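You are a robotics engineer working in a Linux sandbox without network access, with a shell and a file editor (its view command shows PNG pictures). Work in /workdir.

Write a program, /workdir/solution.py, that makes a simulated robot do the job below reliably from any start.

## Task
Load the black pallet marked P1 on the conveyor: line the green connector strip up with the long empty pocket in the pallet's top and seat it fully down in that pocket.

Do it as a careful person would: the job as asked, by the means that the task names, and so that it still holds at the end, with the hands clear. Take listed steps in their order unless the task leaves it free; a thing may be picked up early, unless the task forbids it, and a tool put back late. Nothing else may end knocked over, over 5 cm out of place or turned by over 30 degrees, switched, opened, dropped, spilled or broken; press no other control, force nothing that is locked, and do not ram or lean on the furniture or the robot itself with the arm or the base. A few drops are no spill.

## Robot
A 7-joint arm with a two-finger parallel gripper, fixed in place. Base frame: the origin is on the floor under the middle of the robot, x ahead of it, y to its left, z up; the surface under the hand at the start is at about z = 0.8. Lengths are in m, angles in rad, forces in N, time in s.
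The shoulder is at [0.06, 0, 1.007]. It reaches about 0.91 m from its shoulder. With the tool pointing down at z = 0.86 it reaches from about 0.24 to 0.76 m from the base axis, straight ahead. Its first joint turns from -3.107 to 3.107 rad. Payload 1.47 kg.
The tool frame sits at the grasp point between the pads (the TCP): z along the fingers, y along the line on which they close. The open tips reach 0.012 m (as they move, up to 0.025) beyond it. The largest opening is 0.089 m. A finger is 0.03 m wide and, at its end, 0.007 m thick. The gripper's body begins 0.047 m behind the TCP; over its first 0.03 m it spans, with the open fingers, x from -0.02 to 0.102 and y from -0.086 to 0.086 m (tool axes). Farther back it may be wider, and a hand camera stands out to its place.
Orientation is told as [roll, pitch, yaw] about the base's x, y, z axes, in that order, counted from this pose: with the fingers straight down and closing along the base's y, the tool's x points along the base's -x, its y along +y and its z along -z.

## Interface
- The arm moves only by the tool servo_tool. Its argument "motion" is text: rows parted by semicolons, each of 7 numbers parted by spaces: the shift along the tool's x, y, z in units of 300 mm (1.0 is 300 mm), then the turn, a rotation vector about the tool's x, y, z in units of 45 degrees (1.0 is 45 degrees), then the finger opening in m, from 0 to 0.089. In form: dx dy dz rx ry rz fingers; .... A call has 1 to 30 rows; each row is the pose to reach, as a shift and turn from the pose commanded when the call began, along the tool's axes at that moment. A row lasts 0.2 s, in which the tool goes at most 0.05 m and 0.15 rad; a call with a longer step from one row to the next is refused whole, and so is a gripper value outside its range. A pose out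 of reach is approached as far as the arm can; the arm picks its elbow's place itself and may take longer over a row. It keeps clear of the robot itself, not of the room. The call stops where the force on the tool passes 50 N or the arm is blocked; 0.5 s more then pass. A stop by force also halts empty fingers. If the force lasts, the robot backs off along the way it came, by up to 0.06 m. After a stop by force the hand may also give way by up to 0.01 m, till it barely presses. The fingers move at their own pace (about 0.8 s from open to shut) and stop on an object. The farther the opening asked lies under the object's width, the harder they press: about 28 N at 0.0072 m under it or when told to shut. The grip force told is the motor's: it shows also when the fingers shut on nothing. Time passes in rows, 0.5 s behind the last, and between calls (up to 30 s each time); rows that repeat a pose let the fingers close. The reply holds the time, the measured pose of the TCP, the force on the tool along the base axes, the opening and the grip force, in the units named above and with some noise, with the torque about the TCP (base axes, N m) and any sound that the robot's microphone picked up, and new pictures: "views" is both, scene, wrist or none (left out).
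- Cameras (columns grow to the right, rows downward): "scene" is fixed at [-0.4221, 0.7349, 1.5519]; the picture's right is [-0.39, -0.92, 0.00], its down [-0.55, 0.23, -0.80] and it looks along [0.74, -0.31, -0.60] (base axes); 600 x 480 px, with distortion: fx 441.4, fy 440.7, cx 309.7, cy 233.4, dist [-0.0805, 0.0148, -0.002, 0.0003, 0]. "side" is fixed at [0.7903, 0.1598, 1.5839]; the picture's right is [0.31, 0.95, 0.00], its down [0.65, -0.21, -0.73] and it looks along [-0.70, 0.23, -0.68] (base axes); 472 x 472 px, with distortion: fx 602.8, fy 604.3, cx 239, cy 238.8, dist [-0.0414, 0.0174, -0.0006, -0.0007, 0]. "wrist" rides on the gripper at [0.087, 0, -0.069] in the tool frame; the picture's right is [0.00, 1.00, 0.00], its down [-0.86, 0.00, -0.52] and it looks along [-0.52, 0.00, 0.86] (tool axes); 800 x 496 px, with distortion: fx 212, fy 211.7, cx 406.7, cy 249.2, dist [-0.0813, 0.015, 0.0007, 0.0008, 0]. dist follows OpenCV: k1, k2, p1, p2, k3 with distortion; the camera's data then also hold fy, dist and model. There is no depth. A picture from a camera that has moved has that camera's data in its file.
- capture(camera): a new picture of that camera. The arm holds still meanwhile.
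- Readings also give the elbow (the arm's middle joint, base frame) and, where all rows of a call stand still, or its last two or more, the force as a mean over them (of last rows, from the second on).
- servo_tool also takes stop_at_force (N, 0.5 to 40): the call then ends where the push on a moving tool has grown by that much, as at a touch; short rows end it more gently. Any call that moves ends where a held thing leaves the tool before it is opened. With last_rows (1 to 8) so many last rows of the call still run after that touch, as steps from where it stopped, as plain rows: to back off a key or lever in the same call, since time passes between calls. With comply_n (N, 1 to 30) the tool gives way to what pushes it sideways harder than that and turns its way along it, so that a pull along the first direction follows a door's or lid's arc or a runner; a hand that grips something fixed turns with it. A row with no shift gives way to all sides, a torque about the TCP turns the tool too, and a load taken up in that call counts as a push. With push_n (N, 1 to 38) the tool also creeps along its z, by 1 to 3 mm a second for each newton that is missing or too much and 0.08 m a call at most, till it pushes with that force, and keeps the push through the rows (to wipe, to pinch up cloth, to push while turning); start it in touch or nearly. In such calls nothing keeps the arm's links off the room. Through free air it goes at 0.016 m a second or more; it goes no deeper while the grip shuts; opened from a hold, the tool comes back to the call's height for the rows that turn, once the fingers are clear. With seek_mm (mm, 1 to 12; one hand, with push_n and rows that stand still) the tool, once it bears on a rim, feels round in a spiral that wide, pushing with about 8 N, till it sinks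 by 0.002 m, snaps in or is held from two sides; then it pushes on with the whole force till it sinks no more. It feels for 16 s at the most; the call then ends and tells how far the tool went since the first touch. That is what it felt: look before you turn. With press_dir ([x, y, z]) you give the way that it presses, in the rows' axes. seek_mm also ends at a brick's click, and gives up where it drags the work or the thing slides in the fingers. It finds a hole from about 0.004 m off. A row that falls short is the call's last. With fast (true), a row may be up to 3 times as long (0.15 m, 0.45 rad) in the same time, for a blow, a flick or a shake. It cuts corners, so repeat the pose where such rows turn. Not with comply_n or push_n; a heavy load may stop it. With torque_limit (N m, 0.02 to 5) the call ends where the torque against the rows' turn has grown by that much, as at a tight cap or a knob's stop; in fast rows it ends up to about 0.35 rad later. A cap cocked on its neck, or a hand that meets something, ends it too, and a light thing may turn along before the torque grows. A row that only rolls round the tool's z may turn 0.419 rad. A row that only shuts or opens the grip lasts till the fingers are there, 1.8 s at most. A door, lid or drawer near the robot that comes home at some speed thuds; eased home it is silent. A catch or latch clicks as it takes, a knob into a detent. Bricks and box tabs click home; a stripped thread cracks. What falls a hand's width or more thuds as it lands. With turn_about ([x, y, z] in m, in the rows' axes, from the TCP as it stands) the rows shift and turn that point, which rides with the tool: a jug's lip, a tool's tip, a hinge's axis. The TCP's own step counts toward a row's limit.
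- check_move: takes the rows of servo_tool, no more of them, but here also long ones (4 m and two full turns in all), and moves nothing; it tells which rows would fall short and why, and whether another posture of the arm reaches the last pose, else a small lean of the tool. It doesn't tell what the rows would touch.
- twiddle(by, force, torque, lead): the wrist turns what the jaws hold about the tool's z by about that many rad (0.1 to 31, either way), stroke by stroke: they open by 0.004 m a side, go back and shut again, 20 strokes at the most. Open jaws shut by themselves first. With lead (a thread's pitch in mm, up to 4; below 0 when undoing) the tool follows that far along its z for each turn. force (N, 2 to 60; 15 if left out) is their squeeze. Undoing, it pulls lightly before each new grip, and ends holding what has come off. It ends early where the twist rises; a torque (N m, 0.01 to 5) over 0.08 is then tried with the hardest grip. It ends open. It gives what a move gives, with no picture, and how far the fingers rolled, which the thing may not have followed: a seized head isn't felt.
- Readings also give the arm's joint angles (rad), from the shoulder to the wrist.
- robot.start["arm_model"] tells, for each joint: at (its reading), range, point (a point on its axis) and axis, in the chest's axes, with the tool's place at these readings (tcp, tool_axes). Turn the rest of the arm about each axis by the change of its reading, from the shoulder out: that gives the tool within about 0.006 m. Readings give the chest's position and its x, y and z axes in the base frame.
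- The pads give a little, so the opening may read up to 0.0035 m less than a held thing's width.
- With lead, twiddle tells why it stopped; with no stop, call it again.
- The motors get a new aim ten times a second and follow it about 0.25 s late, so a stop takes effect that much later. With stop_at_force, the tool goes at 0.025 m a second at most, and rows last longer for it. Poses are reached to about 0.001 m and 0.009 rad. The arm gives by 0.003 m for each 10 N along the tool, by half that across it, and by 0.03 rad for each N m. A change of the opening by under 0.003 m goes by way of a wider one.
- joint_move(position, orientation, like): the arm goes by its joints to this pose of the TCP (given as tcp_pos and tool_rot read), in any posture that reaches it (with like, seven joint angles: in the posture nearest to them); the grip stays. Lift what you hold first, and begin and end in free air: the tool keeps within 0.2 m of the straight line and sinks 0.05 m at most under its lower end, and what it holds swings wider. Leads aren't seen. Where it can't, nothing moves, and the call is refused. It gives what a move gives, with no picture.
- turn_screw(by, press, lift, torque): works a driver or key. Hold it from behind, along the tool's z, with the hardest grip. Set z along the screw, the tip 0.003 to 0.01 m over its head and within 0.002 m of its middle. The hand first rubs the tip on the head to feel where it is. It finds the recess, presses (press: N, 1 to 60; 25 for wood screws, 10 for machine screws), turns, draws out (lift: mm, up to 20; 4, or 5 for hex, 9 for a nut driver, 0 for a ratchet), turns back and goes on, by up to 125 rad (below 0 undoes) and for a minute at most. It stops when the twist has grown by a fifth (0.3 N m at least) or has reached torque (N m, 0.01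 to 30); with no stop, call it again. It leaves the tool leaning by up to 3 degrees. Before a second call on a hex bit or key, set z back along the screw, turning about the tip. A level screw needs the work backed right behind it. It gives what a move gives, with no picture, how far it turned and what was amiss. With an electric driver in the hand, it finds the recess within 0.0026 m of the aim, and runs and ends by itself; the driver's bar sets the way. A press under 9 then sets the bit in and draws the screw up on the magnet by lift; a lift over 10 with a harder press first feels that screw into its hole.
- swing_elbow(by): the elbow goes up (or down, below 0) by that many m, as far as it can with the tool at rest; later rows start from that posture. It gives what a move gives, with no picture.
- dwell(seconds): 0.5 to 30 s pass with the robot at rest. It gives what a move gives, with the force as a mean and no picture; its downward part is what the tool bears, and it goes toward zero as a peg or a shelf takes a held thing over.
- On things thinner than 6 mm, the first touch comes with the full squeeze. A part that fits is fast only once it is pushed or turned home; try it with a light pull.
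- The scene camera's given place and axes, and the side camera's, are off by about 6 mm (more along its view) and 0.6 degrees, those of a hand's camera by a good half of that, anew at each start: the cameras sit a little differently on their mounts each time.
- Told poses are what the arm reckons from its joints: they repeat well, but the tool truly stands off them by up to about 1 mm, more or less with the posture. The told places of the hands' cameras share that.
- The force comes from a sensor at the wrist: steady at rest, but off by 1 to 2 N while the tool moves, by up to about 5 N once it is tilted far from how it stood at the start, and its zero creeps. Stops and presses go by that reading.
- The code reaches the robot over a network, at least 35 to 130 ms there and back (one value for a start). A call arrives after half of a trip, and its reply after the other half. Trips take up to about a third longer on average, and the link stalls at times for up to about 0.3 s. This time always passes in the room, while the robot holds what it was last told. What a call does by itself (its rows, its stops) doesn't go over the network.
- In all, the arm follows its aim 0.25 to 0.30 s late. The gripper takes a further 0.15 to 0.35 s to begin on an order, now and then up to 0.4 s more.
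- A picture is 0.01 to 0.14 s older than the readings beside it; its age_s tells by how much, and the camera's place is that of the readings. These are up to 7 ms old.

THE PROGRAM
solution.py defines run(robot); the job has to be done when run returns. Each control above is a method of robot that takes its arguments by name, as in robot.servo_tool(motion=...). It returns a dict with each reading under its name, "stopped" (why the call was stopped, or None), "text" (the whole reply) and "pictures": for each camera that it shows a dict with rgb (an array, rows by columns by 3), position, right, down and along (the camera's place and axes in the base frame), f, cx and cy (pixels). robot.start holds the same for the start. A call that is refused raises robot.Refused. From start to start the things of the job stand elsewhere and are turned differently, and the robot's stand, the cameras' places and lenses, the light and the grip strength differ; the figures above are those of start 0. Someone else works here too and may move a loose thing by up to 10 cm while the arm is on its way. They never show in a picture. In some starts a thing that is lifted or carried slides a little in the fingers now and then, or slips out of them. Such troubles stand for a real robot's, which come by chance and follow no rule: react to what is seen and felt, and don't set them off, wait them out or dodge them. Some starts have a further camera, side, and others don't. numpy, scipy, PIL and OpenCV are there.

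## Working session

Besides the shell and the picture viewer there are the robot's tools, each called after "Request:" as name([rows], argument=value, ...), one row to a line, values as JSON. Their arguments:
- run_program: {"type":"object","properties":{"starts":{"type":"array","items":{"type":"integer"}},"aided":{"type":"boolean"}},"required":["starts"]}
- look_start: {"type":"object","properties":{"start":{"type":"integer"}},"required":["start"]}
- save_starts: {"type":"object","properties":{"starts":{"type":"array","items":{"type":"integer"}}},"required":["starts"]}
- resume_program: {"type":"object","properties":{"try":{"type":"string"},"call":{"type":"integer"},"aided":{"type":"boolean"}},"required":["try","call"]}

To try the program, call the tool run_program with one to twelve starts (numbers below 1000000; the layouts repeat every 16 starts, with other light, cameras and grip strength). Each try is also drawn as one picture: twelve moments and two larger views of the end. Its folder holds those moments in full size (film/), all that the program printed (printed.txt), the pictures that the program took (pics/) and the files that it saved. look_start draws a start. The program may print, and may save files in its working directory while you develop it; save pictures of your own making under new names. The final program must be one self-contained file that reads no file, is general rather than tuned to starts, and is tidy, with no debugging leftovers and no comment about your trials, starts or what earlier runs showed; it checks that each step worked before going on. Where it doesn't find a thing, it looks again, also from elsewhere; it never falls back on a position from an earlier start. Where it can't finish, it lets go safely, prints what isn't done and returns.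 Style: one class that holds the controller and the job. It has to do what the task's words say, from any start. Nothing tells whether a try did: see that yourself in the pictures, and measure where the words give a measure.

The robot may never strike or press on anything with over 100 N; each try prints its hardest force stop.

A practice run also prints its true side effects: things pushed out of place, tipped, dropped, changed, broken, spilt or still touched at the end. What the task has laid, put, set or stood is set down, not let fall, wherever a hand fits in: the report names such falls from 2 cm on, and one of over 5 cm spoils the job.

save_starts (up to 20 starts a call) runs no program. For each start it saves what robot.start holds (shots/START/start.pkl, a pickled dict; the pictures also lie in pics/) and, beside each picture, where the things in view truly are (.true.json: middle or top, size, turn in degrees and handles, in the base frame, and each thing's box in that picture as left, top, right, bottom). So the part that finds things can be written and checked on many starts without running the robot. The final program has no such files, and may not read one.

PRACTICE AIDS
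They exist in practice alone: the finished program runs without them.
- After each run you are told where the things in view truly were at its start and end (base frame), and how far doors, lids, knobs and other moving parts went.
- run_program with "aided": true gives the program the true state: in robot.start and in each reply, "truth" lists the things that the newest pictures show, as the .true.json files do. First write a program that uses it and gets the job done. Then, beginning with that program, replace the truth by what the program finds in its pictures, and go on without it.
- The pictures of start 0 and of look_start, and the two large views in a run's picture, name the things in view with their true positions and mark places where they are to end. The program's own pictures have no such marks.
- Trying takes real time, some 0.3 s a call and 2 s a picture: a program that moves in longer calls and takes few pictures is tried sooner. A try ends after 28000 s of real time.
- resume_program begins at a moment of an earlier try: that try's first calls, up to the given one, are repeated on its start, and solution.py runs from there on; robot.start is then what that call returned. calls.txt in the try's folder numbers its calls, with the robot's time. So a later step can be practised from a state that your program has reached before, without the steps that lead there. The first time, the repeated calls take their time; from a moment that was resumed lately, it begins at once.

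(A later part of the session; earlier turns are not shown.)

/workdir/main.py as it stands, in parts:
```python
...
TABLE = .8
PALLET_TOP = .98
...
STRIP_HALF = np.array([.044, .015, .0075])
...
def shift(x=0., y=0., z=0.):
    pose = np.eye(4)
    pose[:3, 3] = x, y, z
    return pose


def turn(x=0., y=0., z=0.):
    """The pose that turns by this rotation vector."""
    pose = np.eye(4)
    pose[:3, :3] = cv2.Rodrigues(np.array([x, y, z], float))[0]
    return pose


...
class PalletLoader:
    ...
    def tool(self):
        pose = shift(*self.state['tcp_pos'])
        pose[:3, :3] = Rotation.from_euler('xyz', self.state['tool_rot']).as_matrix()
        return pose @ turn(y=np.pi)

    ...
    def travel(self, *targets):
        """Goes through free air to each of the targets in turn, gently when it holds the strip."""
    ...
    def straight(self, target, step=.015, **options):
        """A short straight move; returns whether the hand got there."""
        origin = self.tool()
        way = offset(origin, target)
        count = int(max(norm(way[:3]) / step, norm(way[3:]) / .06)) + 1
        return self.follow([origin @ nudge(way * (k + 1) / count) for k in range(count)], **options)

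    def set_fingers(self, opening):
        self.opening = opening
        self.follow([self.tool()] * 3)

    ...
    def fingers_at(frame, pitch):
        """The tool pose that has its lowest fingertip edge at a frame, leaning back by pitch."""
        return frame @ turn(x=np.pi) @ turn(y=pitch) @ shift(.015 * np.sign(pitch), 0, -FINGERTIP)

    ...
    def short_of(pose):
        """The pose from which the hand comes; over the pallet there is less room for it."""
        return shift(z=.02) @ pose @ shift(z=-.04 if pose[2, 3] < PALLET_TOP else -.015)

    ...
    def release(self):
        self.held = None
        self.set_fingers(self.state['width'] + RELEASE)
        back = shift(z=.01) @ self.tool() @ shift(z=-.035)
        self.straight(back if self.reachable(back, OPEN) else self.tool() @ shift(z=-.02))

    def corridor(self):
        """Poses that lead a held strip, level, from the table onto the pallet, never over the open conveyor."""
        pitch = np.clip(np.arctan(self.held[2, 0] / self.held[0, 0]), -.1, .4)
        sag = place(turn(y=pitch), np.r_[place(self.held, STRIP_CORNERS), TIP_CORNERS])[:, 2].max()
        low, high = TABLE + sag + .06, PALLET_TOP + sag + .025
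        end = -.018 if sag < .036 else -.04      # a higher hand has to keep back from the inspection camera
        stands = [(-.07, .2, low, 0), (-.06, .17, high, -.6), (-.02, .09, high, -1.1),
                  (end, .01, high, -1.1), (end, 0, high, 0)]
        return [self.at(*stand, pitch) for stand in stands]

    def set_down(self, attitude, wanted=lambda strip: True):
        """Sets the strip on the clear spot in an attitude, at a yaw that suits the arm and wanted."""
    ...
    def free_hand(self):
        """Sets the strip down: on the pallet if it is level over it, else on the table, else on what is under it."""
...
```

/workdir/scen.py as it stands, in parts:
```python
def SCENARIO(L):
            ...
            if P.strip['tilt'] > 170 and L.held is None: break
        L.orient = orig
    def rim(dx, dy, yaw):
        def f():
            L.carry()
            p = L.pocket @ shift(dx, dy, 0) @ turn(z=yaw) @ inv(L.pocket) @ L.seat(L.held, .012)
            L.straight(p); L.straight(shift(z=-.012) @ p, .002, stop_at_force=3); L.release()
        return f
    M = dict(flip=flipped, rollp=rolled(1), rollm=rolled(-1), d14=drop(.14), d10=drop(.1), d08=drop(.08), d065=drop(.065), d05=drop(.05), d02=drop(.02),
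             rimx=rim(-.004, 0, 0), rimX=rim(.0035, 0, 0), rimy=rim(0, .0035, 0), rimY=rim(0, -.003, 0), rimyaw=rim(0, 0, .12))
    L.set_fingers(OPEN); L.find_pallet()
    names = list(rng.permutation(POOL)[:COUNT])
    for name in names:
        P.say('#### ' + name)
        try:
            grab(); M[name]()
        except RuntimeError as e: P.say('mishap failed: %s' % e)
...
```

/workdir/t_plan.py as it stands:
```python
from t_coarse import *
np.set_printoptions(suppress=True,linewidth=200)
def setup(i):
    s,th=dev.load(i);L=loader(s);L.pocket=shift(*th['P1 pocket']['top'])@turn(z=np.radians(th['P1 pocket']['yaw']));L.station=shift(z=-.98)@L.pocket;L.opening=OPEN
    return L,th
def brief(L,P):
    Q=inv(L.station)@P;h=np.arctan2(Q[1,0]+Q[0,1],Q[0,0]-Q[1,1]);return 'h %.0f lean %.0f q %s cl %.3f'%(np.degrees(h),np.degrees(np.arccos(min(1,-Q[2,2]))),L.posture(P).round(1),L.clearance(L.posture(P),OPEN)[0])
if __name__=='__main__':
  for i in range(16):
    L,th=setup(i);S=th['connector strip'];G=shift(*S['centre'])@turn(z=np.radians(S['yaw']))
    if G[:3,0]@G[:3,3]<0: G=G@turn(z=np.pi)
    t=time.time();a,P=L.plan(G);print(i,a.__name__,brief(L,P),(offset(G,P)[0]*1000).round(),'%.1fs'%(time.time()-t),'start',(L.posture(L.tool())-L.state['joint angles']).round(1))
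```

```bash
cd /workdir && python - <<'EOF'
s=open('main.py').read()
a='''                  (end, .01, high, -1.1), (end, 0, high, 0)]
'''
b='''                  (end, .01, high, -1.1), (end, 0, high, -.55), (end, 0, high, 0)]
'''
assert a in s;open('main.py','w').write(s.replace(a,b))
s=open('scen.py').read()
s=s.replace("    M = dict(flip=flipped,","""    def lean(p):
        def f():
            if L.tool()[2, 3] > PALLET_TOP: L.set_down(np.eye(4))
            else: L.free_hand()
            orig = L.plan_grasp
            def once(strip, pitches=None):
                if pitches is None and strip[2, 3] < .9:
                    g = orig(strip, (p,))
                    if g is not None: return g
                return orig(strip) if pitches is None else orig(strip, pitches)
            L.plan_grasp = once
        return f
    def under(v, yaw, side):
        def f():
            if L.tool()[2, 3] > PALLET_TOP: L.travel(*L.corridor()[::-1])
            G = L.station @ shift(-.05, .22, TABLE + STRIP_HALF[2]) @ turn(z=yaw)
            if (G @ inv(L.held))[:3, 0] @ L.station[:3, 0] < 0: G = G @ turn(z=np.pi)
            L.travel(shift(z=.04) @ G @ inv(L.held)); L.straight(shift(z=-.005) @ G @ inv(L.held), .003, stop_at_force=3); L.release()
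            L.set_fingers(0)
            goal = L.station @ shift(-.05, v, G[2, 3]) @ inv(L.station @ shift(-.05, .22, G[2, 3])) @ G
            t = L.fingers_at(L.station @ shift(-.05, .22, TABLE + .015) @ turn(z=-np.pi / 2), 1.2)
            L.travel(L.short_of(t)); L.straight(shift(z=-.004) @ t, .003, stop_at_force=3)
            d = (goal - G)[:3, 3]
            L.straight(shift(*d) @ L.tool(), .006, push_n=5, press_dir=list(-t[2, :3]))
            L.straight(shift(z=.004) @ L.tool()); L.straight(shift(*-d * .7) @ shift(z=.02) @ L.tool())
        return f
    M = dict(leanp=lean(.35), leanm=lean(-.1), under=under(.068, 0, 0), flip=flipped,""")
open('scen.py','w').write(s)
EOF
python t_cor.py | head -4; (cat main.py tracer.py scen.py; echo "POOL=['leanp','leanm','under'];COUNT=3") > solution.py
```

```text
 0 6 cl15 over25 e1.63 t  0 | 6 cl15 over25 e1.51 t  0 | 6 cl22 over22 e1.74 t -0 | 6 cl22 over23 e1.74 t -0 | 6 cl22 over24 e1.75 t -0 | 6 cl14 over25 e1.58 t  0 | 6 cl27 over22 e1.69 t-34
 1 6 cl15 over25 e1.07 t  0 | 6 cl15 over25 e0.96 t  0 | 6 cl22 over22 e1.12 t -0 | 6 cl22 over23 e1.12 t -0 | 6 cl22 over25 e1.13 t -0 | 6 cl14 over25 e1.01 t  0 | 6 cl27 over22 e1.02 t-34
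 2 6 cl15 over25 e1.16 t  0 | 6 cl15 over25 e0.91 t  0 | 6 cl22 over22 e1.63 t -0 | 6 cl22 over23 e1.63 t -0 | 6 cl22 over24 e1.64 t -0 | 6 cl14 over25 e1.24 t  0 | 6 cl27 over22 e1.70 t-34
 3 6 cl15 over25 e0.75 t  0 | 6 cl15 over25 e0.53 t  0 | 6 cl22 over22 e0.94 t -0 | 6 cl22 over23 e0.94 t -0 | 6 cl22 over25 e0.95 t -0 | 6 cl14 over25 e0.60 t  0 | 6 cl27 over22 e0.83 t-34Traceback (most recent call last):
  File "/workdir/t_cor.py", line 22, in <module>
    for r in p.imap(one,(0,1,2,3,5,6,7,9,10,13)): print(r,flush=True)
                                                  ~~~~~^^^^^^^^^^^^^^
BrokenPipeError: [Errno 32] Broken pipe
Exception ignored on flushing sys.stdout:
BrokenPipeError: [Errno 32] Broken pipe
```

Request:
run_program(starts=[240,242,243,246,253], aided=true)

```text
start 240: the program ran to its end; ended at 206 s after 156 calls; force stops 0; side effects: none; picture: runs/018_start240/film.png
truly, at the start (base frame, m): connector strip middle [0.054, 0.659, 0.807], turned -63.0 degrees; P1 pocket top [0.444, 0.386, 0.98], turned 45.0 degrees
truly, at the end (base frame, m): connector strip middle [0.445, 0.387, 0.987], turned -135.0 degrees; P1 pocket top [0.445, 0.386, 0.98], turned 45.0 degrees; workpiece pallet middle [0.434, 0.386, 0.959], turned 45.0 degrees; left end switch plunger middle [0.289, 0.242, 0.954], slid to -0.0 (shut 0.0, open 0.004); press lever middle [0.602, 0.084, 1.114], turned to -0.0 degrees (shut 0.0, open 100.0); tester lid middle [0.73, 0.26, 0.863], turned to -0.0 degrees (shut 0.0, open 100.0); press ram middle [0.598, 0.032, 0.995], slid to 0.0 (shut 0.0, open 0.052); test button middle [0.818, 0.24, 0.847], slid to -0.0 (shut 0.0, open 0.004)
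truly, parts that move: press lever turns from 0 (shut) to 100 (open) degrees: -0 at the start, -0 to -0 on the way, -0 at the end; press ram slides from 0 (shut) to 52 (open) mm: 0 at the start, 0 to 0 on the way, 0 at the end; tester lid turns from 0 (shut) to 100 (open) degrees: -0 at the start, -0 to -0 on the way, -0 at the end; left end switch plunger slides from 0 (shut) to 4 (open) mm: -0 at the start, -0 to -0 on the way, -0 at the end; test button slides from 0 (shut) to 4 (open) mm: -0 at the start, -0 to -0 on the way, -0 at the end
leanp: [-139.  260.  807.] yaw -0 tilt 0 -> True steps 2 calls 34-65: [  1.   0. 987.] yaw -0 tilt 0
leanm: [-139.  259.  807.] yaw -0 tilt 0 -> True steps 2 calls 81-110: [  1.   0. 987.] yaw -1 tilt 0
under: [-50. 221. 807.] yaw -0 tilt 0 -> True steps 2 calls 127-156: [  1.   0. 987.] yaw -0 tilt 0

start 242: the program ran to its end; ended at 323 s after 216 calls; force stops 0; side effects: none; picture: runs/018_start242/film.png
truly, at the start (base frame, m): connector strip middle [0.629, 0.047, 0.807], turned -100.0 degrees; P1 pocket top [0.588, -0.341, 0.98], turned 0.0 degrees
truly, at the end (base frame, m): connector strip middle [0.55, -0.361, 0.807], turned -178.0 degrees; P1 pocket top [0.588, -0.341, 0.98], turned 0.0 degrees; left end switch plunger middle [0.375, -0.333, 0.954], slid to -0.0 (shut 0.0, open 0.004); workpiece pallet middle [0.58, -0.334, 0.959], turned 0.0 degrees; press lever middle [0.485, -0.666, 1.114], turned to -0.0 degrees (shut 0.0, open 100.0); press ram middle [0.445, -0.7, 0.995], slid to 0.0 (shut 0.0, open 0.052); tester lid middle [0.7, -0.633, 0.863], turned to -0.0 degrees (shut 0.0, open 100.0)
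truly, parts that move: press lever turns from 0 (shut) to 100 (open) degrees: -0 at the start, -0 to -0 on the way, -0 at the end; press ram slides from 0 (shut) to 52 (open) mm: 0 at the start, 0 to 0 on the way, 0 at the end; tester lid turns from 0 (shut) to 100 (open) degrees: -0 at the start, -0 to -0 on the way, -0 at the end; left end switch plunger slides from 0 (shut) to 4 (open) mm: -0 at the start, -0 to -0 on the way, -0 at the end; test button slides from 0 (shut) to 4 (open) mm: -0 at the start, -0 to -0 on the way, -0 at the end
under: [-51.  67. 807.] yaw 2 tilt 0 -> False steps 10 calls 50-216: [-38. -20. 807.] yaw 2 tilt 0

start 243: the program ran to its end; ended at 208 s after 155 calls; force stops 0; side effects: none; picture: runs/018_start243/film.png
truly, at the start (base frame, m): connector strip middle [0.163, 0.611, 0.807], turned -13.0 degrees; P1 pocket top [0.444, 0.528, 0.98], turned 45.0 degrees; press lever middle [0.602, 0.226, 1.114], turned to -0.0 degrees (shut 0.0, open 100.0); workpiece pallet middle [0.434, 0.528, 0.959], turned 45.0 degrees; press ram middle [0.598, 0.173, 0.995], slid to 0.0 (shut 0.0, open 0.052)
truly, at the end (base frame, m): connector strip middle [0.444, 0.528, 0.987], turned 45.0 degrees; P1 pocket top [0.444, 0.528, 0.98], turned 45.0 degrees; workpiece pallet middle [0.434, 0.528, 0.959], turned 45.0 degrees; left end switch plunger middle [0.288, 0.383, 0.954], slid to -0.0 (shut 0.0, open 0.004); press lever middle [0.602, 0.226, 1.114], turned to -0.0 degrees (shut 0.0, open 100.0); tester lid middle [0.73, 0.401, 0.863], turned to -0.0 degrees (shut 0.0, open 100.0); press ram middle [0.598, 0.173, 0.995], slid to 0.0 (shut 0.0, open 0.052); test button middle [0.818, 0.381, 0.847], slid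 to -0.0 (shut 0.0, open 0.004)
truly, parts that move: press lever turns from 0 (shut) to 100 (open) degrees: -0 at the start, -0 to -0 on the way, -0 at the end; press ram slides from 0 (shut) to 52 (open) mm: 0 at the start, 0 to 0 on the way, 0 at the end; tester lid turns from 0 (shut) to 100 (open) degrees: -0 at the start, -0 to -0 on the way, -0 at the end; left end switch plunger slides from 0 (shut) to 4 (open) mm: -0 at the start, -0 to -0 on the way, -0 at the end; test button slides from 0 (shut) to 4 (open) mm: -0 at the start, -0 to -0 on the way, -0 at the end
leanm: [-140.  259.  807.] yaw 0 tilt 0 -> True steps 2 calls 34-63: [ -0.  -0. 987.] yaw 0 tilt 0
under: [-50. 220. 807.] yaw 0 tilt 0 -> True steps 2 calls 80-109: [ -0.  -0. 987.] yaw 0 tilt 0
leanp: [-139.  261.  807.] yaw 0 tilt 0 -> True steps 2 calls 125-155: [ -0.  -0. 987.] yaw 0 tilt 0

start 246: the program ran to its end; ended at 230 s after 179 calls; force stops 0; side effects: none; picture: runs/018_start246/film.png
truly, at the start (base frame, m): connector strip middle [0.163, 0.642, 0.807], turned -44.0 degrees; P1 pocket top [0.338, 0.492, 0.98], turned 45.0 degrees
truly, at the end (base frame, m): connector strip middle [0.337, 0.492, 0.987], turned -134.0 degrees; P1 pocket top [0.338, 0.492, 0.98], turned 45.0 degrees; workpiece pallet middle [0.328, 0.492, 0.959], turned 45.0 degrees; left end switch plunger middle [0.183, 0.348, 0.954], slid to -0.0 (shut 0.0, open 0.004); press lever middle [0.496, 0.19, 1.114], turned to -0.0 degrees (shut 0.0, open 100.0); tester lid middle [0.624, 0.366, 0.863], turned to -0.0 degrees (shut 0.0, open 100.0); press ram middle [0.491, 0.138, 0.995], slid to 0.0 (shut 0.0, open 0.052); test button middle [0.712, 0.346, 0.847], slid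 to -0.0 (shut 0.0, open 0.004)
truly, parts that move: press lever turns from 0 (shut) to 100 (open) degrees: -0 at the start, -0 to -0 on the way, -0 at the end; press ram slides from 0 (shut) to 52 (open) mm: 0 at the start, 0 to 0 on the way, 0 at the end; tester lid turns from 0 (shut) to 100 (open) degrees: -0 at the start, -0 to -0 on the way, -0 at the end; left end switch plunger slides from 0 (shut) to 4 (open) mm: -0 at the start, -0 to -0 on the way, -0 at the end; test button slides from 0 (shut) to 4 (open) mm: -0 at the start, -0 to -0 on the way, -0 at the end
leanp: [-139.  260.  807.] yaw -0 tilt 0 -> True steps 2 calls 35-65: [  1.  -0. 987.] yaw -1 tilt 0
under: [-49. 220. 807.] yaw -0 tilt 0 -> True steps 2 calls 82-112: [  0.  -1. 987.] yaw -0 tilt 0
leanm: [-139.  260.  807.] yaw -0 tilt 0 -> True steps 2 calls 128-179: [ -1.   1. 987.] yaw 1 tilt 0

start 253: the program ran to its end; ended at 235 s after 166 calls; force stops 0; side effects: none; picture: runs/018_start253/film.png
truly, at the start (base frame, m): connector strip middle [0.571, 0.431, 0.807], turned -24.0 degrees; P1 pocket top [0.538, 0.109, 0.98], turned 0.0 degrees; press lever middle [0.435, -0.216, 1.114], turned to -0.0 degrees (shut 0.0, open 100.0); workpiece pallet middle [0.53, 0.116, 0.959], turned 0.0 degrees; press ram middle [0.395, -0.25, 0.995], slid to 0.0 (shut 0.0, open 0.052)
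truly, at the end (base frame, m): connector strip middle [0.538, 0.109, 0.987], turned 0.0 degrees; P1 pocket top [0.538, 0.109, 0.98], turned 0.0 degrees; workpiece pallet middle [0.53, 0.116, 0.959], turned 0.0 degrees; left end switch plunger middle [0.325, 0.117, 0.954], slid to -0.0 (shut 0.0, open 0.004); press lever middle [0.435, -0.216, 1.114], turned to -0.0 degrees (shut 0.0, open 100.0); tester lid middle [0.65, -0.183, 0.863], turned to -0.0 degrees (shut 0.0, open 100.0); press ram middle [0.395, -0.25, 0.995], slid to 0.0 (shut 0.0, open 0.052); test button middle [0.698, -0.259, 0.847], slid to -0.0 (shut 0.0, open 0.004)
truly, parts that move: press lever turns from 0 (shut) to 100 (open) degrees: -0 at the start, -0 to -0 on the way, -0 at the end; press ram slides from 0 (shut) to 52 (open) mm: 0 at the start, 0 to 0 on the way, 0 at the end; tester lid turns from 0 (shut) to 100 (open) degrees: -0 at the start, -0 to -0 on the way, -0 at the end; left end switch plunger slides from 0 (shut) to 4 (open) mm: -0 at the start, -0 to -0 on the way, -0 at the end; test button slides from 0 (shut) to 4 (open) mm: -0 at the start, -0 to -0 on the way, -0 at the end
leanm: [-140.  260.  807.] yaw 0 tilt 0 -> True steps 2 calls 38-70: [ -0.   2. 987.] yaw 0 tilt 0
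under: [-50. 221. 807.] yaw 0 tilt 0 -> True steps 2 calls 87-116: [  1.   1. 987.] yaw 0 tilt 0
leanp: [-140.  260.  807.] yaw 0 tilt 0 -> True steps 2 calls 132-166: [  1.   1. 987.] yaw 0 tilt 0
```

```bash
cd /workdir && cat tr.sh && ./tr.sh 018_start242 | head -120
```

```text
#!/bin/bash
# compact trace
sed -e 's/ calls / /; s/-> None //; s/strip //; s/  */ /g' runs/$1/trace.txt | grep -v '^ *find_strip' | cut -c1-${2:-150}
find_pallet 2-19 t 34 -> True [0.0404 0.3882 0.807 ] yaw 80.1 tilt 0 q [-0.8 0.6 0.1 1.1 0.4 1.6 -0.7]
#### under
find_20-20 t 34 -> strip [0.0404 0.3882 0.807 ] yaw 80.1 tilt 0 q [-0.8 0.6 0.1 1.1 0.4 1.6 -0.7]
 slide 23-27 t 56 [-0.0305 0.337 0.807 ] yaw 80.1 tilt 0 q [-0.6 0.2 0.5 2.1 -0.1 0.9 -2.4]
find_29-29 t 58 -> strip [-0.0305 0.337 0.807 ] yaw 80.1 tilt 0 q [-0.6 0.2 0.5 2.1 -0.1 0.9 -2.4]
 pick 33-37 t 68 [-0.0315 0.337 0.866 ] yaw 80.1 tilt 0 q [-0.1 0.2 0. 2.1 -0. 0.9 -1.4]
find_52-52 t 102 -> strip [-0.0508 0.0669 0.807 ] yaw 2.1 tilt 0 q [ 0.5 0.5 -0.3 2.1 -1.1 1.3 2.5]
 slide 55-58 t 111 [-0.0376 -0.02 0.807 ] yaw 2.1 tilt 0 q [ 0.3 0.5 -0.4 2.1 -1.3 1.1 2.4]
find_61-78 t 139 -> RAISE the strip is not to be seen strip [-0.0376 -0.02 0.807 ] yaw 2.1 tilt 0 q [-0.7 0.2 -0. 1.4 0. 1.5 0.1]
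setback: the is not to be seen
find_79-96 t 161 -> RAISE the strip is not to be seen strip [-0.0376 -0.02 0.807 ] yaw 2.1 tilt 0 q [-0.5 0.2 -0.2 1.4 0.1 1.5 0.1]
setback: the is not to be seen
find_97-113 t 184 -> RAISE the strip is not to be seen strip [-0.0376 -0.02 0.807 ] yaw 2.1 tilt 0 q [-0.5 0.2 -0.2 1.4 0. 1.5 0.1]
setback: the is not to be seen
find_114-130 t 207 -> RAISE the strip is not to be seen strip [-0.0376 -0.02 0.807 ] yaw 2.1 tilt 0 q [-0.6 0.2 -0.1 1.4 0. 1.5 0.1]
setback: the is not to be seen
find_131-147 t 230 -> RAISE the strip is not to be seen strip [-0.0376 -0.02 0.807 ] yaw 2.1 tilt 0 q [-0.6 0.2 -0.1 1.4 0. 1.5 0.1]
setback: the is not to be seen
find_148-164 t 253 -> RAISE the strip is not to be seen strip [-0.0376 -0.02 0.807 ] yaw 2.1 tilt 0 q [-0.7 0.2 -0. 1.4 0. 1.5 0.1]
setback: the is not to be seen
find_165-182 t 278 -> RAISE the strip is not to be seen strip [-0.0376 -0.02 0.807 ] yaw 2.1 tilt 0 q [-0.5 0.2 -0.2 1.4 0. 1.5 0.1]
setback: the is not to be seen
find_183-199 t 301 -> RAISE the strip is not to be seen strip [-0.0376 -0.02 0.807 ] yaw 2.1 tilt 0 q [-0.5 0.2 -0.2 1.4 0. 1.5 0.1]
setback: the is not to be seen
find_200-216 t 323 -> RAISE the strip is not to be seen strip [-0.0376 -0.02 0.807 ] yaw 2.1 tilt 0 q [-0.6 0.2 -0.1 1.4 0. 1.5 0.1]
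setback: the is not to be seen
under: [-51. 67. 807.] yaw 2 tilt 0 -> False steps 10 50-216: [-38. -20. 807.] yaw 2 tilt 0
```

```bash
cd /workdir && sed -n 1,420p main.py
```

```text
"""Seats the green connector strip in the long pocket of pallet P1.

Poses are 4 x 4 matrices in the base frame. The station frame stands on the floor under the
pocket: u runs along the conveyor, away from the robot, and v towards the P1 label.
The strip's frame has x along its length and z out of its top, where the terminals are.
"""
from itertools import product

import cv2
import numpy as np
from numpy.linalg import inv, norm
from scipy.ndimage import map_coordinates
from scipy.optimize import least_squares
from scipy.spatial.transform import Rotation

TABLE = .8
PALLET_TOP = .98
RIM_HEIGHT = .004
SEATED = .0024          # a foot seen higher than this over the pocket's floor rests on the rim
STRIP_HALF = np.array([.044, .015, .0075])
STRIP_CORNERS = np.array(list(product((-1, 1), repeat=3))) * STRIP_HALF
TAG_PITCH = .0072       # of the twelve white tags that show on the strip's top and underside
TAG_HEIGHT = .0066      # how far from the strip's middle they appear
FINGERTIP = .025        # beyond the TCP
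TIP_CORNERS = np.array([(-.015, 0, FINGERTIP), (.015, 0, FINGERTIP)])
GRIP_HEIGHT = .0028     # of the fingertips over the strip's foot
SHALLOW = .0068         # fingertips higher than this over the foot hold too little for a high lift
GRIP_ALONG = -.012      # from the strip's middle, so that the hand camera clears the inspection camera
OPEN = .046
RELEASE = .014          # by how much the fingers open to let go
STEEP = 1.05            # the hand's lean when it takes the strip in order to tip it over
CLEAR_SPOT = (-.14, .26)
PLAY_IN_GRIP = np.array([.006, .001, .006, .03, .2, .03])   # how far the strip may shift and turn in the fingers

# Things to keep off, as boxes in the station frame: u, u, v, v, z, z.
OBSTACLES = np.array([
    [.101, 2., .09, 2., .8, 2.],            # guard wall
    [.089, .13, .085, .155, .8, 2.],        # its post
    [.05, .12, .08, .17, 1.3, 1.7],         # its handle
    [.082, .3, -.065, .1, 1.14, 1.31],      # inspection camera
    [.078, .12, .06, .13, .97, 1.3],        # its cable
    [-.28, 2., -.2, .075, .867, .945],      # conveyor
    [-.28, 2., -.2, .082, .915, .945],      # its belt
    [-.28, -.2, -.2, .083, .867, .945],     # its pulley
    [-.18, -.14, -.2, .076, .8, .87],       # its leg
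    [-.25, -.2, -.05, .065, .94, .99],      # its end stop
    [-.085, .075, -.06, .07, .94, .975],    # pallet
    [-.2, -.08, -.41, -.23, .8, 1.1],       # press
    [-.125, -.08, -.35, -.3, .8, 1.23]])    # its lever

# The pallet's top, seen from the middle of the pocket.
PLATE = np.array([(-.0622, -.053), (.0668, -.053), (.0668, .062), (-.0622, .062)])
SCREWS = np.array(list(product((-.0556, .0602), (-.0439, .0539))))
SOCKET = np.array([.0602, .0034])
OVAL = np.array([.0014, -.0379])
LABEL = np.array([-.00035, .0442])
RIM_INNER, RIM_OUTER = np.array([.0455, .0166]), np.array([.0485, .0201])
QUADRANTS = np.array([(1, -1), (1, 1), (-1, 1), (-1, -1)])
LANDMARKS = ([(*at, .0055, .0055) for at in (*SCREWS, SOCKET)]      # middle and half size
             + [(side * .0264, OVAL[1], .014, .011) for side in (-1, 1)]
             + [(*LABEL, .011, .008)]
             + [(*sign * (.038, .012), .014, .012) for sign in QUADRANTS])


def shift(x=0., y=0., z=0.):
    pose = np.eye(4)
    pose[:3, 3] = x, y, z
    return pose


def turn(x=0., y=0., z=0.):
    """The pose that turns by this rotation vector."""
    pose = np.eye(4)
    pose[:3, :3] = cv2.Rodrigues(np.array([x, y, z], float))[0]
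    return pose


def nudge(vector):
    return shift(*vector[:3]) @ turn(*vector[3:6])


def offset(start, end):
    """Shift and rotation vector from one pose to another, along the axes of the first."""
    step = inv(start) @ end
    return np.r_[step[:3, 3], Rotation.from_matrix(step[:3, :3]).as_rotvec()]


def near(first, second, metres, radians):
    step = offset(first, second)
    return norm(step[:3]) < metres and norm(step[3:]) < radians


def place(pose, points):
    return np.asarray(points) @ pose[:3, :3].T + pose[:3, 3]


def wrap(angle):
    return (angle + np.pi) % (2 * np.pi) - np.pi


def blur(image, sigma):
    return cv2.GaussianBlur(image, (0, 0), sigma)


class PalletLoader:
    """Finds pallet and strip, seats the strip and checks it. A step that fails raises RuntimeError."""

    def __init__(self, robot):
        self.robot = robot
        self.state = robot.start
        self.opening = min(robot.start['width'], .089)
        self.start_pose = self.tool()
        self.mount = np.zeros(6)    # correction of the wrist camera's told pose
        self.station = None
        self.pocket = None          # the middle of the pocket's floor
        self.held = None            # the strip in the tool frame, while it is gripped

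    # ---- The arm

    def tool(self):
        pose = shift(*self.state['tcp_pos'])
        pose[:3, :3] = Rotation.from_euler('xyz', self.state['tool_rot']).as_matrix()
        return pose @ turn(y=np.pi)

    def at(self, u, v, z, heading=0., pitch=0., roll=0.):
        """A tool pose in the station; heading is the way the hand camera stands out."""
        return self.station @ shift(u, v, z) @ turn(z=heading) @ turn(x=np.pi + roll) @ turn(y=pitch)

    def forward(self, angles):
        """The tool pose and each joint's point and axis at these joint angles."""
        start = self.robot.start
        model = start['arm_model']
        pose, points, axes = np.eye(4), [], []
        for change, point, axis in zip(angles - model['at'], model['point'], model['axis']):
            point = start['chest position'] + np.dot(point, start['chest axes'])
            axis = np.dot(axis, start['chest axes'])
            points.append(place(pose, point))
            axes.append(pose[:3, :3] @ axis)
            pose = pose @ shift(*point) @ turn(*axis * change) @ shift(*-point)
        return pose @ self.start_pose, np.array(points), np.array(axes)

    def posture(self, target):
        """Joint angles for a tool pose with the elbow straight above the arm, or None."""
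        azimuth = np.arctan2(target[1, 3], target[0, 3])
        heading = np.arctan2(target[1, 0] + target[0, 1], target[0, 0] - target[1, 1])
        angles = np.array([azimuth, .5, 0, 1.4, 0, 1.3, azimuth - heading])
        for _ in range(20):
            pose, points, axes = self.forward(angles)
            error = (offset(pose, target).reshape(2, 3) @ pose[:3, :3].T).ravel()
            if norm(error) < 5e-4:
                angles[6] = wrap(angles[6])
                return angles
            jacobian = np.c_[np.cross(axes, pose[:3, 3] - points), axes].T
            jacobian[:, 2] = 0
            step = jacobian.T @ np.linalg.solve(jacobian @ jacobian.T + 1e-5 * np.eye(6), error)
            angles = angles + step * min(1, .4 / abs(step).max())
        return None

    def comfortable(self, angles):
        """Whether a posture keeps off the joint limits, the stretched elbow and the straight wrist."""
        return (angles is not None and angles[1] > -.7 and .6 < angles[3] < 2.9
                and abs(angles[4]) < 1.7 and .5 < angles[5] < 2.8 and abs(angles[6]) < 2.6)

    @staticmethod
    def hand_points(opening, held):
        """Points on the outline of the hand and of what it holds, in the tool frame."""
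        pad, knuckle = opening / 2, .054 + .39 * opening
        outline = [(.015, pad + .007, FINGERTIP), (.015, pad + .015, .009), (.015, pad + .018, -.02),
                   (.008, knuckle, -.042), (.008, knuckle, -.065)]
        outline += [(.022, .052, z) for z in (-.047, -.075, -.1, -.17)]
        outline += [(x, y, z) for x, y in ((.045, 0), (.032, .032), (0, .045)) for z in np.linspace(-.12, -.285, 6)]
        points = [(a * x, b * y, z) for x, y, z in outline for a, b in QUADRANTS]
        camera_and_plug = [(.072, -.075), (.098, -.06), (.11, -.083), (.085, -.1), (.05, -.06),
                           (-.056, -.072), (-.056, -.095), (-.056, -.12)]
        points += [(x, y, z) for x, z in camera_and_plug for y in (-.017, .017)]
        return np.array(points) if held is None else np.r_[points, place(held, STRIP_CORNERS)]

    def clearance(self, angles, opening, held=None):
        """The least distance of hand and forearm from the station, and their least height."""
        pose, joints, axes = self.forward(angles)
        if self.station is None:
            return np.inf, pose[2, 3]
        hand = place(pose, self.hand_points(opening, held))
        arm = np.r_[np.linspace(joints[3], joints[5], 7), joints[5] + np.outer((-.04, .04), axes[5])]
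        radius = np.r_[np.zeros(len(hand)), np.full(len(arm), .065)]
        points = place(inv(self.station), np.r_[hand, arm])[:, None]
        gap = np.maximum(OBSTACLES[:, 0::2] - points, points - OBSTACLES[:, 1::2])
        distance = norm(np.maximum(gap, 0), axis=2) + np.minimum(gap.max(axis=2), 0)
        return (distance.min(axis=1) - radius).min(), (points[:, 0, 2] - radius).min()

    def reachable(self, pose, opening, room=.008):
        angles = self.posture(pose)
        if not self.comfortable(angles):
            return False
        distance, height = self.clearance(angles, opening)
        return distance > room and height > TABLE - .002

    def free(self, first, last, slack=.004):
        """Whether the joints can go straight between two postures, with at most slack less room than there."""
        steps = int(abs(last - first).max() / .04) + 3
        room = np.array([self.clearance(angles, self.state['width'], self.held)
                         for angles in np.linspace(first, last, steps)])
        distance, height = np.minimum(room[0], room[-1])
        return room[:, 0].min() > min(distance, .018) - slack and room[:, 1].min() > height - .012

    def route(self, first, last):
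        """Postures that lead round the station's obstacles from one posture to another."""
        if self.free(first, last):
            return [last]
        ends = [self.forward(angles)[0] for angles in (first, last)]
        spots = [self.at(*spot) for spot in ((*CLEAR_SPOT, .92), (*CLEAR_SPOT, 1.06), (-.2, .1, 1.15), (-.06, 0, 1.06))]
        turned = [shift(*spot[:3, 3] - end[:3, 3]) @ end for spot in spots for end in ends]
        backed = [move for end in ends for move in (end @ shift(z=-.06), shift(z=.1) @ end)]
        stops = [angles for angles in map(self.posture, backed + turned + spots)
                 if self.comfortable(angles) and self.clearance(angles, OPEN, self.held)[0] > .01]
        for slack in (.004, .012):
            outward = [angles for angles in stops if self.free(first, angles, slack)]
            inward = [angles for angles in stops if self.free(angles, last, slack)]
            for a, b in sorted(product(outward, inward),
                               key=lambda via: norm(np.diff([first, *via, last], axis=0), axis=1).sum()):
                if self.free(a, b, slack):
                    return [a, b, last]
        raise RuntimeError('there is no free way for the hand')

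    def follow(self, poses, **options):
        """Moves through the poses, a row for each; returns whether the hand got to the last."""
        for first in range(0, len(poses), 30):
            part, origin = poses[first:first + 30], self.tool()
            rows = [[*offset(origin, pose) / np.repeat([.3, np.pi / 4], 3), self.opening] for pose in part]
            motion = ';'.join(' '.join(f'{value:.5f}' for value in row) for row in rows)
            self.state = self.robot.servo_tool(motion=motion, views='none', **options)
            if self.held is not None and self.state['width'] < .008:
                self.held = None
                raise RuntimeError('the strip slipped out of the fingers')
            if self.state['stopped'] or not near(self.tool(), part[-1], .008, .05):
                return False
        return True

    def change_posture(self, angles):
        """Goes to a posture by the joints, if the way is free; returns whether the arm is there."""
        if self.held is not None or not self.free(np.array(self.state['joint angles']), angles):
            return False
        pose = self.forward(angles)[0] @ turn(y=np.pi)
        orientation = Rotation.from_matrix(pose[:3, :3]).as_euler('xyz')
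        try:
            self.state = self.robot.joint_move(position=pose[:3, 3].tolist(), orientation=orientation.tolist(),
                                               like=angles.tolist())
        except self.robot.Refused:
            return False
        if self.state['stopped']:
            raise RuntimeError('the arm was stopped on its way')
        return True

    def travel(self, *targets):
        """Goes through free air to each of the targets in turn, gently when it holds the strip."""
        actual = np.array(self.state['joint angles'])
        here, *postures = [self.posture(pose) for pose in (self.tool(), *targets)]
        if any(angles is None for angles in postures):
            raise RuntimeError('a pose is out of reach')
        stops = [actual if here is None else np.r_[here[:6], actual[6] + wrap(here[6] - actual[6])]]
        for angles in postures:
            stops += self.route(stops[-1], angles)
        if (here is None or abs(actual - here).max() > .4) and self.change_posture(stops[1]):
            stops[0] = stops[1]
        path = np.concatenate([np.linspace(a, b, 25) for a, b in zip(stops, stops[1:])])
        poses = [self.forward(angles)[0] for angles in path]
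        steps = np.array([offset(a, b) for a, b in zip(poses, poses[1:])])
        stride = .04 if self.held is None else .03
        rows = np.r_[0, np.cumsum(np.maximum(norm(steps[:, :3], axis=1) / stride, norm(steps[:, 3:], axis=1) / .12))]
        marks = np.linspace(0, rows[-1], int(rows[-1]) + 2)[1:]
        path = np.transpose([np.interp(marks, rows, joint) for joint in path.T])
        if not self.follow([self.forward(angles)[0] for angles in path] + [targets[-1]]):
            raise RuntimeError('the arm was stopped on its way')

    def straight(self, target, step=.015, **options):
        """A short straight move; returns whether the hand got there."""
        origin = self.tool()
        way = offset(origin, target)
        count = int(max(norm(way[:3]) / step, norm(way[3:]) / .06)) + 1
        return self.follow([origin @ nudge(way * (k + 1) / count) for k in range(count)], **options)

    def set_fingers(self, opening):
        self.opening = opening
        self.follow([self.tool()] * 3)

    # ---- Pictures

    @staticmethod
    def placed(picture, mount=np.zeros(6)):
        """The picture with its camera's pose, corrected by mount."""
        told = shift(*picture['position'])
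        told[:3, :3] = np.transpose([picture['right'], picture['down'], picture['along']])
        return {'fy': picture['f'], 'dist': np.zeros(5), **picture, 'pose': told @ nudge(mount)}

    def look(self):
        return self.placed(self.robot.capture(camera='wrist')['pictures']['wrist'], self.mount)

    def look_from(self, pose):
        self.travel(pose)
        return self.look()

    @staticmethod
    def project(picture, points):
        local = place(inv(picture['pose']), points)
        depth = np.maximum(local[..., 2], .2 * norm(local, axis=-1))
        x, y = local[..., 0] / depth, local[..., 1] / depth
        k1, k2, p1, p2, k3 = picture['dist']
        r2 = x * x + y * y
        gain = 1 + r2 * (k1 + r2 * (k2 + r2 * k3))
        column = x * gain + 2 * p1 * x * y + p2 * (r2 + 2 * x * x)
        row = y * gain + 2 * p2 * x * y + p1 * (r2 + 2 * y * y)
        return np.stack([picture['f'] * column + picture['cx'], picture['fy'] * row + picture['cy']], axis=-1)

    @staticmethod
    def on_plane(picture, pixels, height):
        """Where the pixels' rays meet a level plane."""
        matrix = np.array([[picture['f'], 0, picture['cx']], [0, picture['fy'], picture['cy']], [0, 0, 1]])
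        flat = cv2.undistortPoints(pixels.astype(float)[:, None], matrix, np.array(picture['dist'], float))[:, 0]
        rays = np.c_[flat, np.ones(len(flat))] @ picture['pose'][:3, :3].T
        eye = picture['pose'][:3, 3]
        return eye + rays * (height - eye[2]) / np.minimum(rays[:, 2:], -1e-3)

    @staticmethod
    def sample(image, pixels):
        return map_coordinates(image, [pixels[..., 1], pixels[..., 0]], order=1, mode='nearest')

    def plan_view(self, picture, frame, half, cell):
        """Log brightness on a rectangle of the frame's xy plane, and where the picture covers it."""
        x, y = np.meshgrid(*[np.arange(round(2 * side / cell) + 1) * cell - side for side in half * np.ones(2)])
        pixels = self.project(picture, place(frame, np.dstack([x, y, 0 * x]))).astype(np.float32)
        grey = np.log(picture['rgb'].astype(np.float32).mean(axis=2) + 25)
        covered = ((pixels > 0) & (pixels < grey.shape[::-1])).all(axis=2)
        return cv2.remap(grey, pixels, None, cv2.INTER_CUBIC, borderMode=cv2.BORDER_REPLICATE), covered

    @staticmethod
    def edge_field(image, covered=None, sigma=.7):
        """The direction of edges, with their contrast evened out; covered is left out for a drawing."""
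        smooth = blur(image, sigma)
        dx, dy = cv2.Sobel(smooth, cv2.CV_32F, 1, 0), cv2.Sobel(smooth, cv2.CV_32F, 0, 1)
        tensor = blur(np.dstack([dx * dx - dy * dy, 2 * dx * dy, dx * dx + dy * dy]), 1)
        energy = tensor[..., 2]
        noise = 2000. if covered is None or not covered.any() else 3 * float(np.median(energy[covered])) + 1e-6
        return tensor[..., :2] / np.sqrt((energy + noise) * (blur(energy, 4) + noise))[..., None]

    @staticmethod
    def best_match(field, pattern):
        """The pattern's offset from the field's middle in cells, and the match from 0 to 1."""
        scores = cv2.matchTemplate(field, pattern, cv2.TM_CCORR_NORMED)
        row, column = np.unravel_index(scores.argmax(), scores.shape)
        if not (0 < row < scores.shape[0] - 1 and 0 < column < scores.shape[1] - 1):
            return np.zeros(2), 0.
        fine = [(a - c) / (2 * (a - 2 * b + c) - 1e-9)
                for a, b, c in (scores[row, column - 1:column + 2], scores[row - 1:row + 2, column])]
        return np.add([column, row], fine) - (np.array(scores.shape[::-1]) - 1) / 2, scores[row, column]

    # ---- Finding the pallet

    @staticmethod
    def draw_pallet(half, cell, eye=(0, 0, 9.), yaw=0., surround=170):
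        """A plan view of the pallet's top as a camera at eye sees it."""
        size, fine = round(2 * half / cell) + 1, 4
        image = np.full((size * fine, size * fine), surround, np.uint8)
        eye = np.array(eye)

        def draw(points, grey, width=0., height=0., closed=True):
            points = (eye[:2] + (points - eye[:2]) * eye[2] / (eye[2] - height)) @ turn(z=yaw)[:2, :2].T
            pixels = [np.round(((points + half) / cell * fine + (fine - 1) / 2) * 16).astype(np.int32)]
            if width:
                cv2.polylines(image, pixels, closed, grey, max(1, round(width / cell * fine)), cv2.LINE_AA, 4)
            else:
                cv2.fillPoly(image, pixels, grey, cv2.LINE_AA, 4)

        angles = np.linspace(-np.pi / 2, np.pi / 2, 24)
        arc = np.c_[np.cos(angles), np.sin(angles)]
        draw(PLATE, 100)
        for screw in SCREWS:
            draw(screw + np.r_[arc, -arc] * .0039, 200)
        draw(SOCKET + np.r_[arc, -arc] * .0039, 0, .0004)
        end = arc * .0081 + (.0264, 0)
        draw(OVAL + np.r_[end, -end], 220, .0005)
        letter = np.r_[[(-.0073, -.0042), (-.0073, .0043)], arc[::-1] * .0027 + (-.0032, .0016), [(-.0073, -.0011)]]
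        for stroke in (letter, [(.0028, .0028), (.0052, .0044), (.0052, -.0043)], [(.0026, -.0044), (.0078, -.0044)]):
            draw(LABEL + stroke, 255, .0019, closed=False)
        for rim, facing in ((RIM_INNER, -1), (RIM_OUTER, 1)):
            corners = QUADRANTS * rim
            for side in np.stack([corners, np.roll(corners, -1, axis=0)], axis=1):
                if facing * (eye[:2] - side[0]) @ side.mean(axis=0) > 0:
                    draw(side, 65, .0005)
            draw(corners, 0, max(.0005, .4 * cell), RIM_HEIGHT)
        return cv2.resize(image, (size, size), interpolation=cv2.INTER_AREA).astype(np.float32)

    def spot_pallet(self, pictures):
        """The likeliest pallet pose within the arm's reach, and its lead over any other place."""
        middle, half, cell, size = np.array([.38, 0]), np.array([.52, .82]), .002, .088
        yaws = np.radians(np.arange(0, 360, 6))
        lines = [self.edge_field(self.draw_pallet(size, cell, yaw=yaw)) for yaw in yaws]
        marks = [self.draw_pallet(size, cell, yaw=yaw, surround=100) for yaw in yaws]
        marks = [blur(mark, .7) - blur(mark, 2.5) for mark in marks]
        votes = 0
        for picture in pictures:
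            view, covered = self.plan_view(picture, shift(*middle, PALLET_TOP), half, cell)
            if not covered.any():
                continue
            edges = self.edge_field(view, covered) * covered[..., None]
            spots = blur(view, .7) - blur(view, 2.5)
            spots = covered * spots / np.sqrt(blur(spots ** 2, 3) + 9 * np.median(spots[covered] ** 2) + 1e-8)
            fits = (cv2.matchTemplate(edges, line / norm(line), cv2.TM_CCORR)
                    + 2 * cv2.matchTemplate(spots, mark / norm(mark), cv2.TM_CCORR)
                    for line, mark in zip(lines, marks))
            votes = votes + np.array([blur(cv2.dilate(fit, np.ones((11, 11))), 2)[::2, ::2] for fit in fits])
        x, y = np.meshgrid(*[low + 2 * cell * np.arange(count)
                             for low, count in zip(middle - half + size, votes.shape[:0:-1])])
        votes *= (np.cos(yaws[:, None, None] - np.arctan2(y, x)) > 0) & (abs(np.hypot(x, y) - .6) < .22)
        k, row, column = np.unravel_index(votes.argmax(), votes.shape)
        rival = votes[:, np.hypot(x - x[row, column], y - y[row, column]) > .08].max()
        return shift(x[row, column], y[row, column], PALLET_TOP) @ turn(z=yaws[k]), votes.max() / rival

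    def match_pallet(self, picture, guess, window, yaws):
        """The pallet pose near a guess that explains a close picture best, and the match from 0 to 1."""
        half, cell = .068, .001
```

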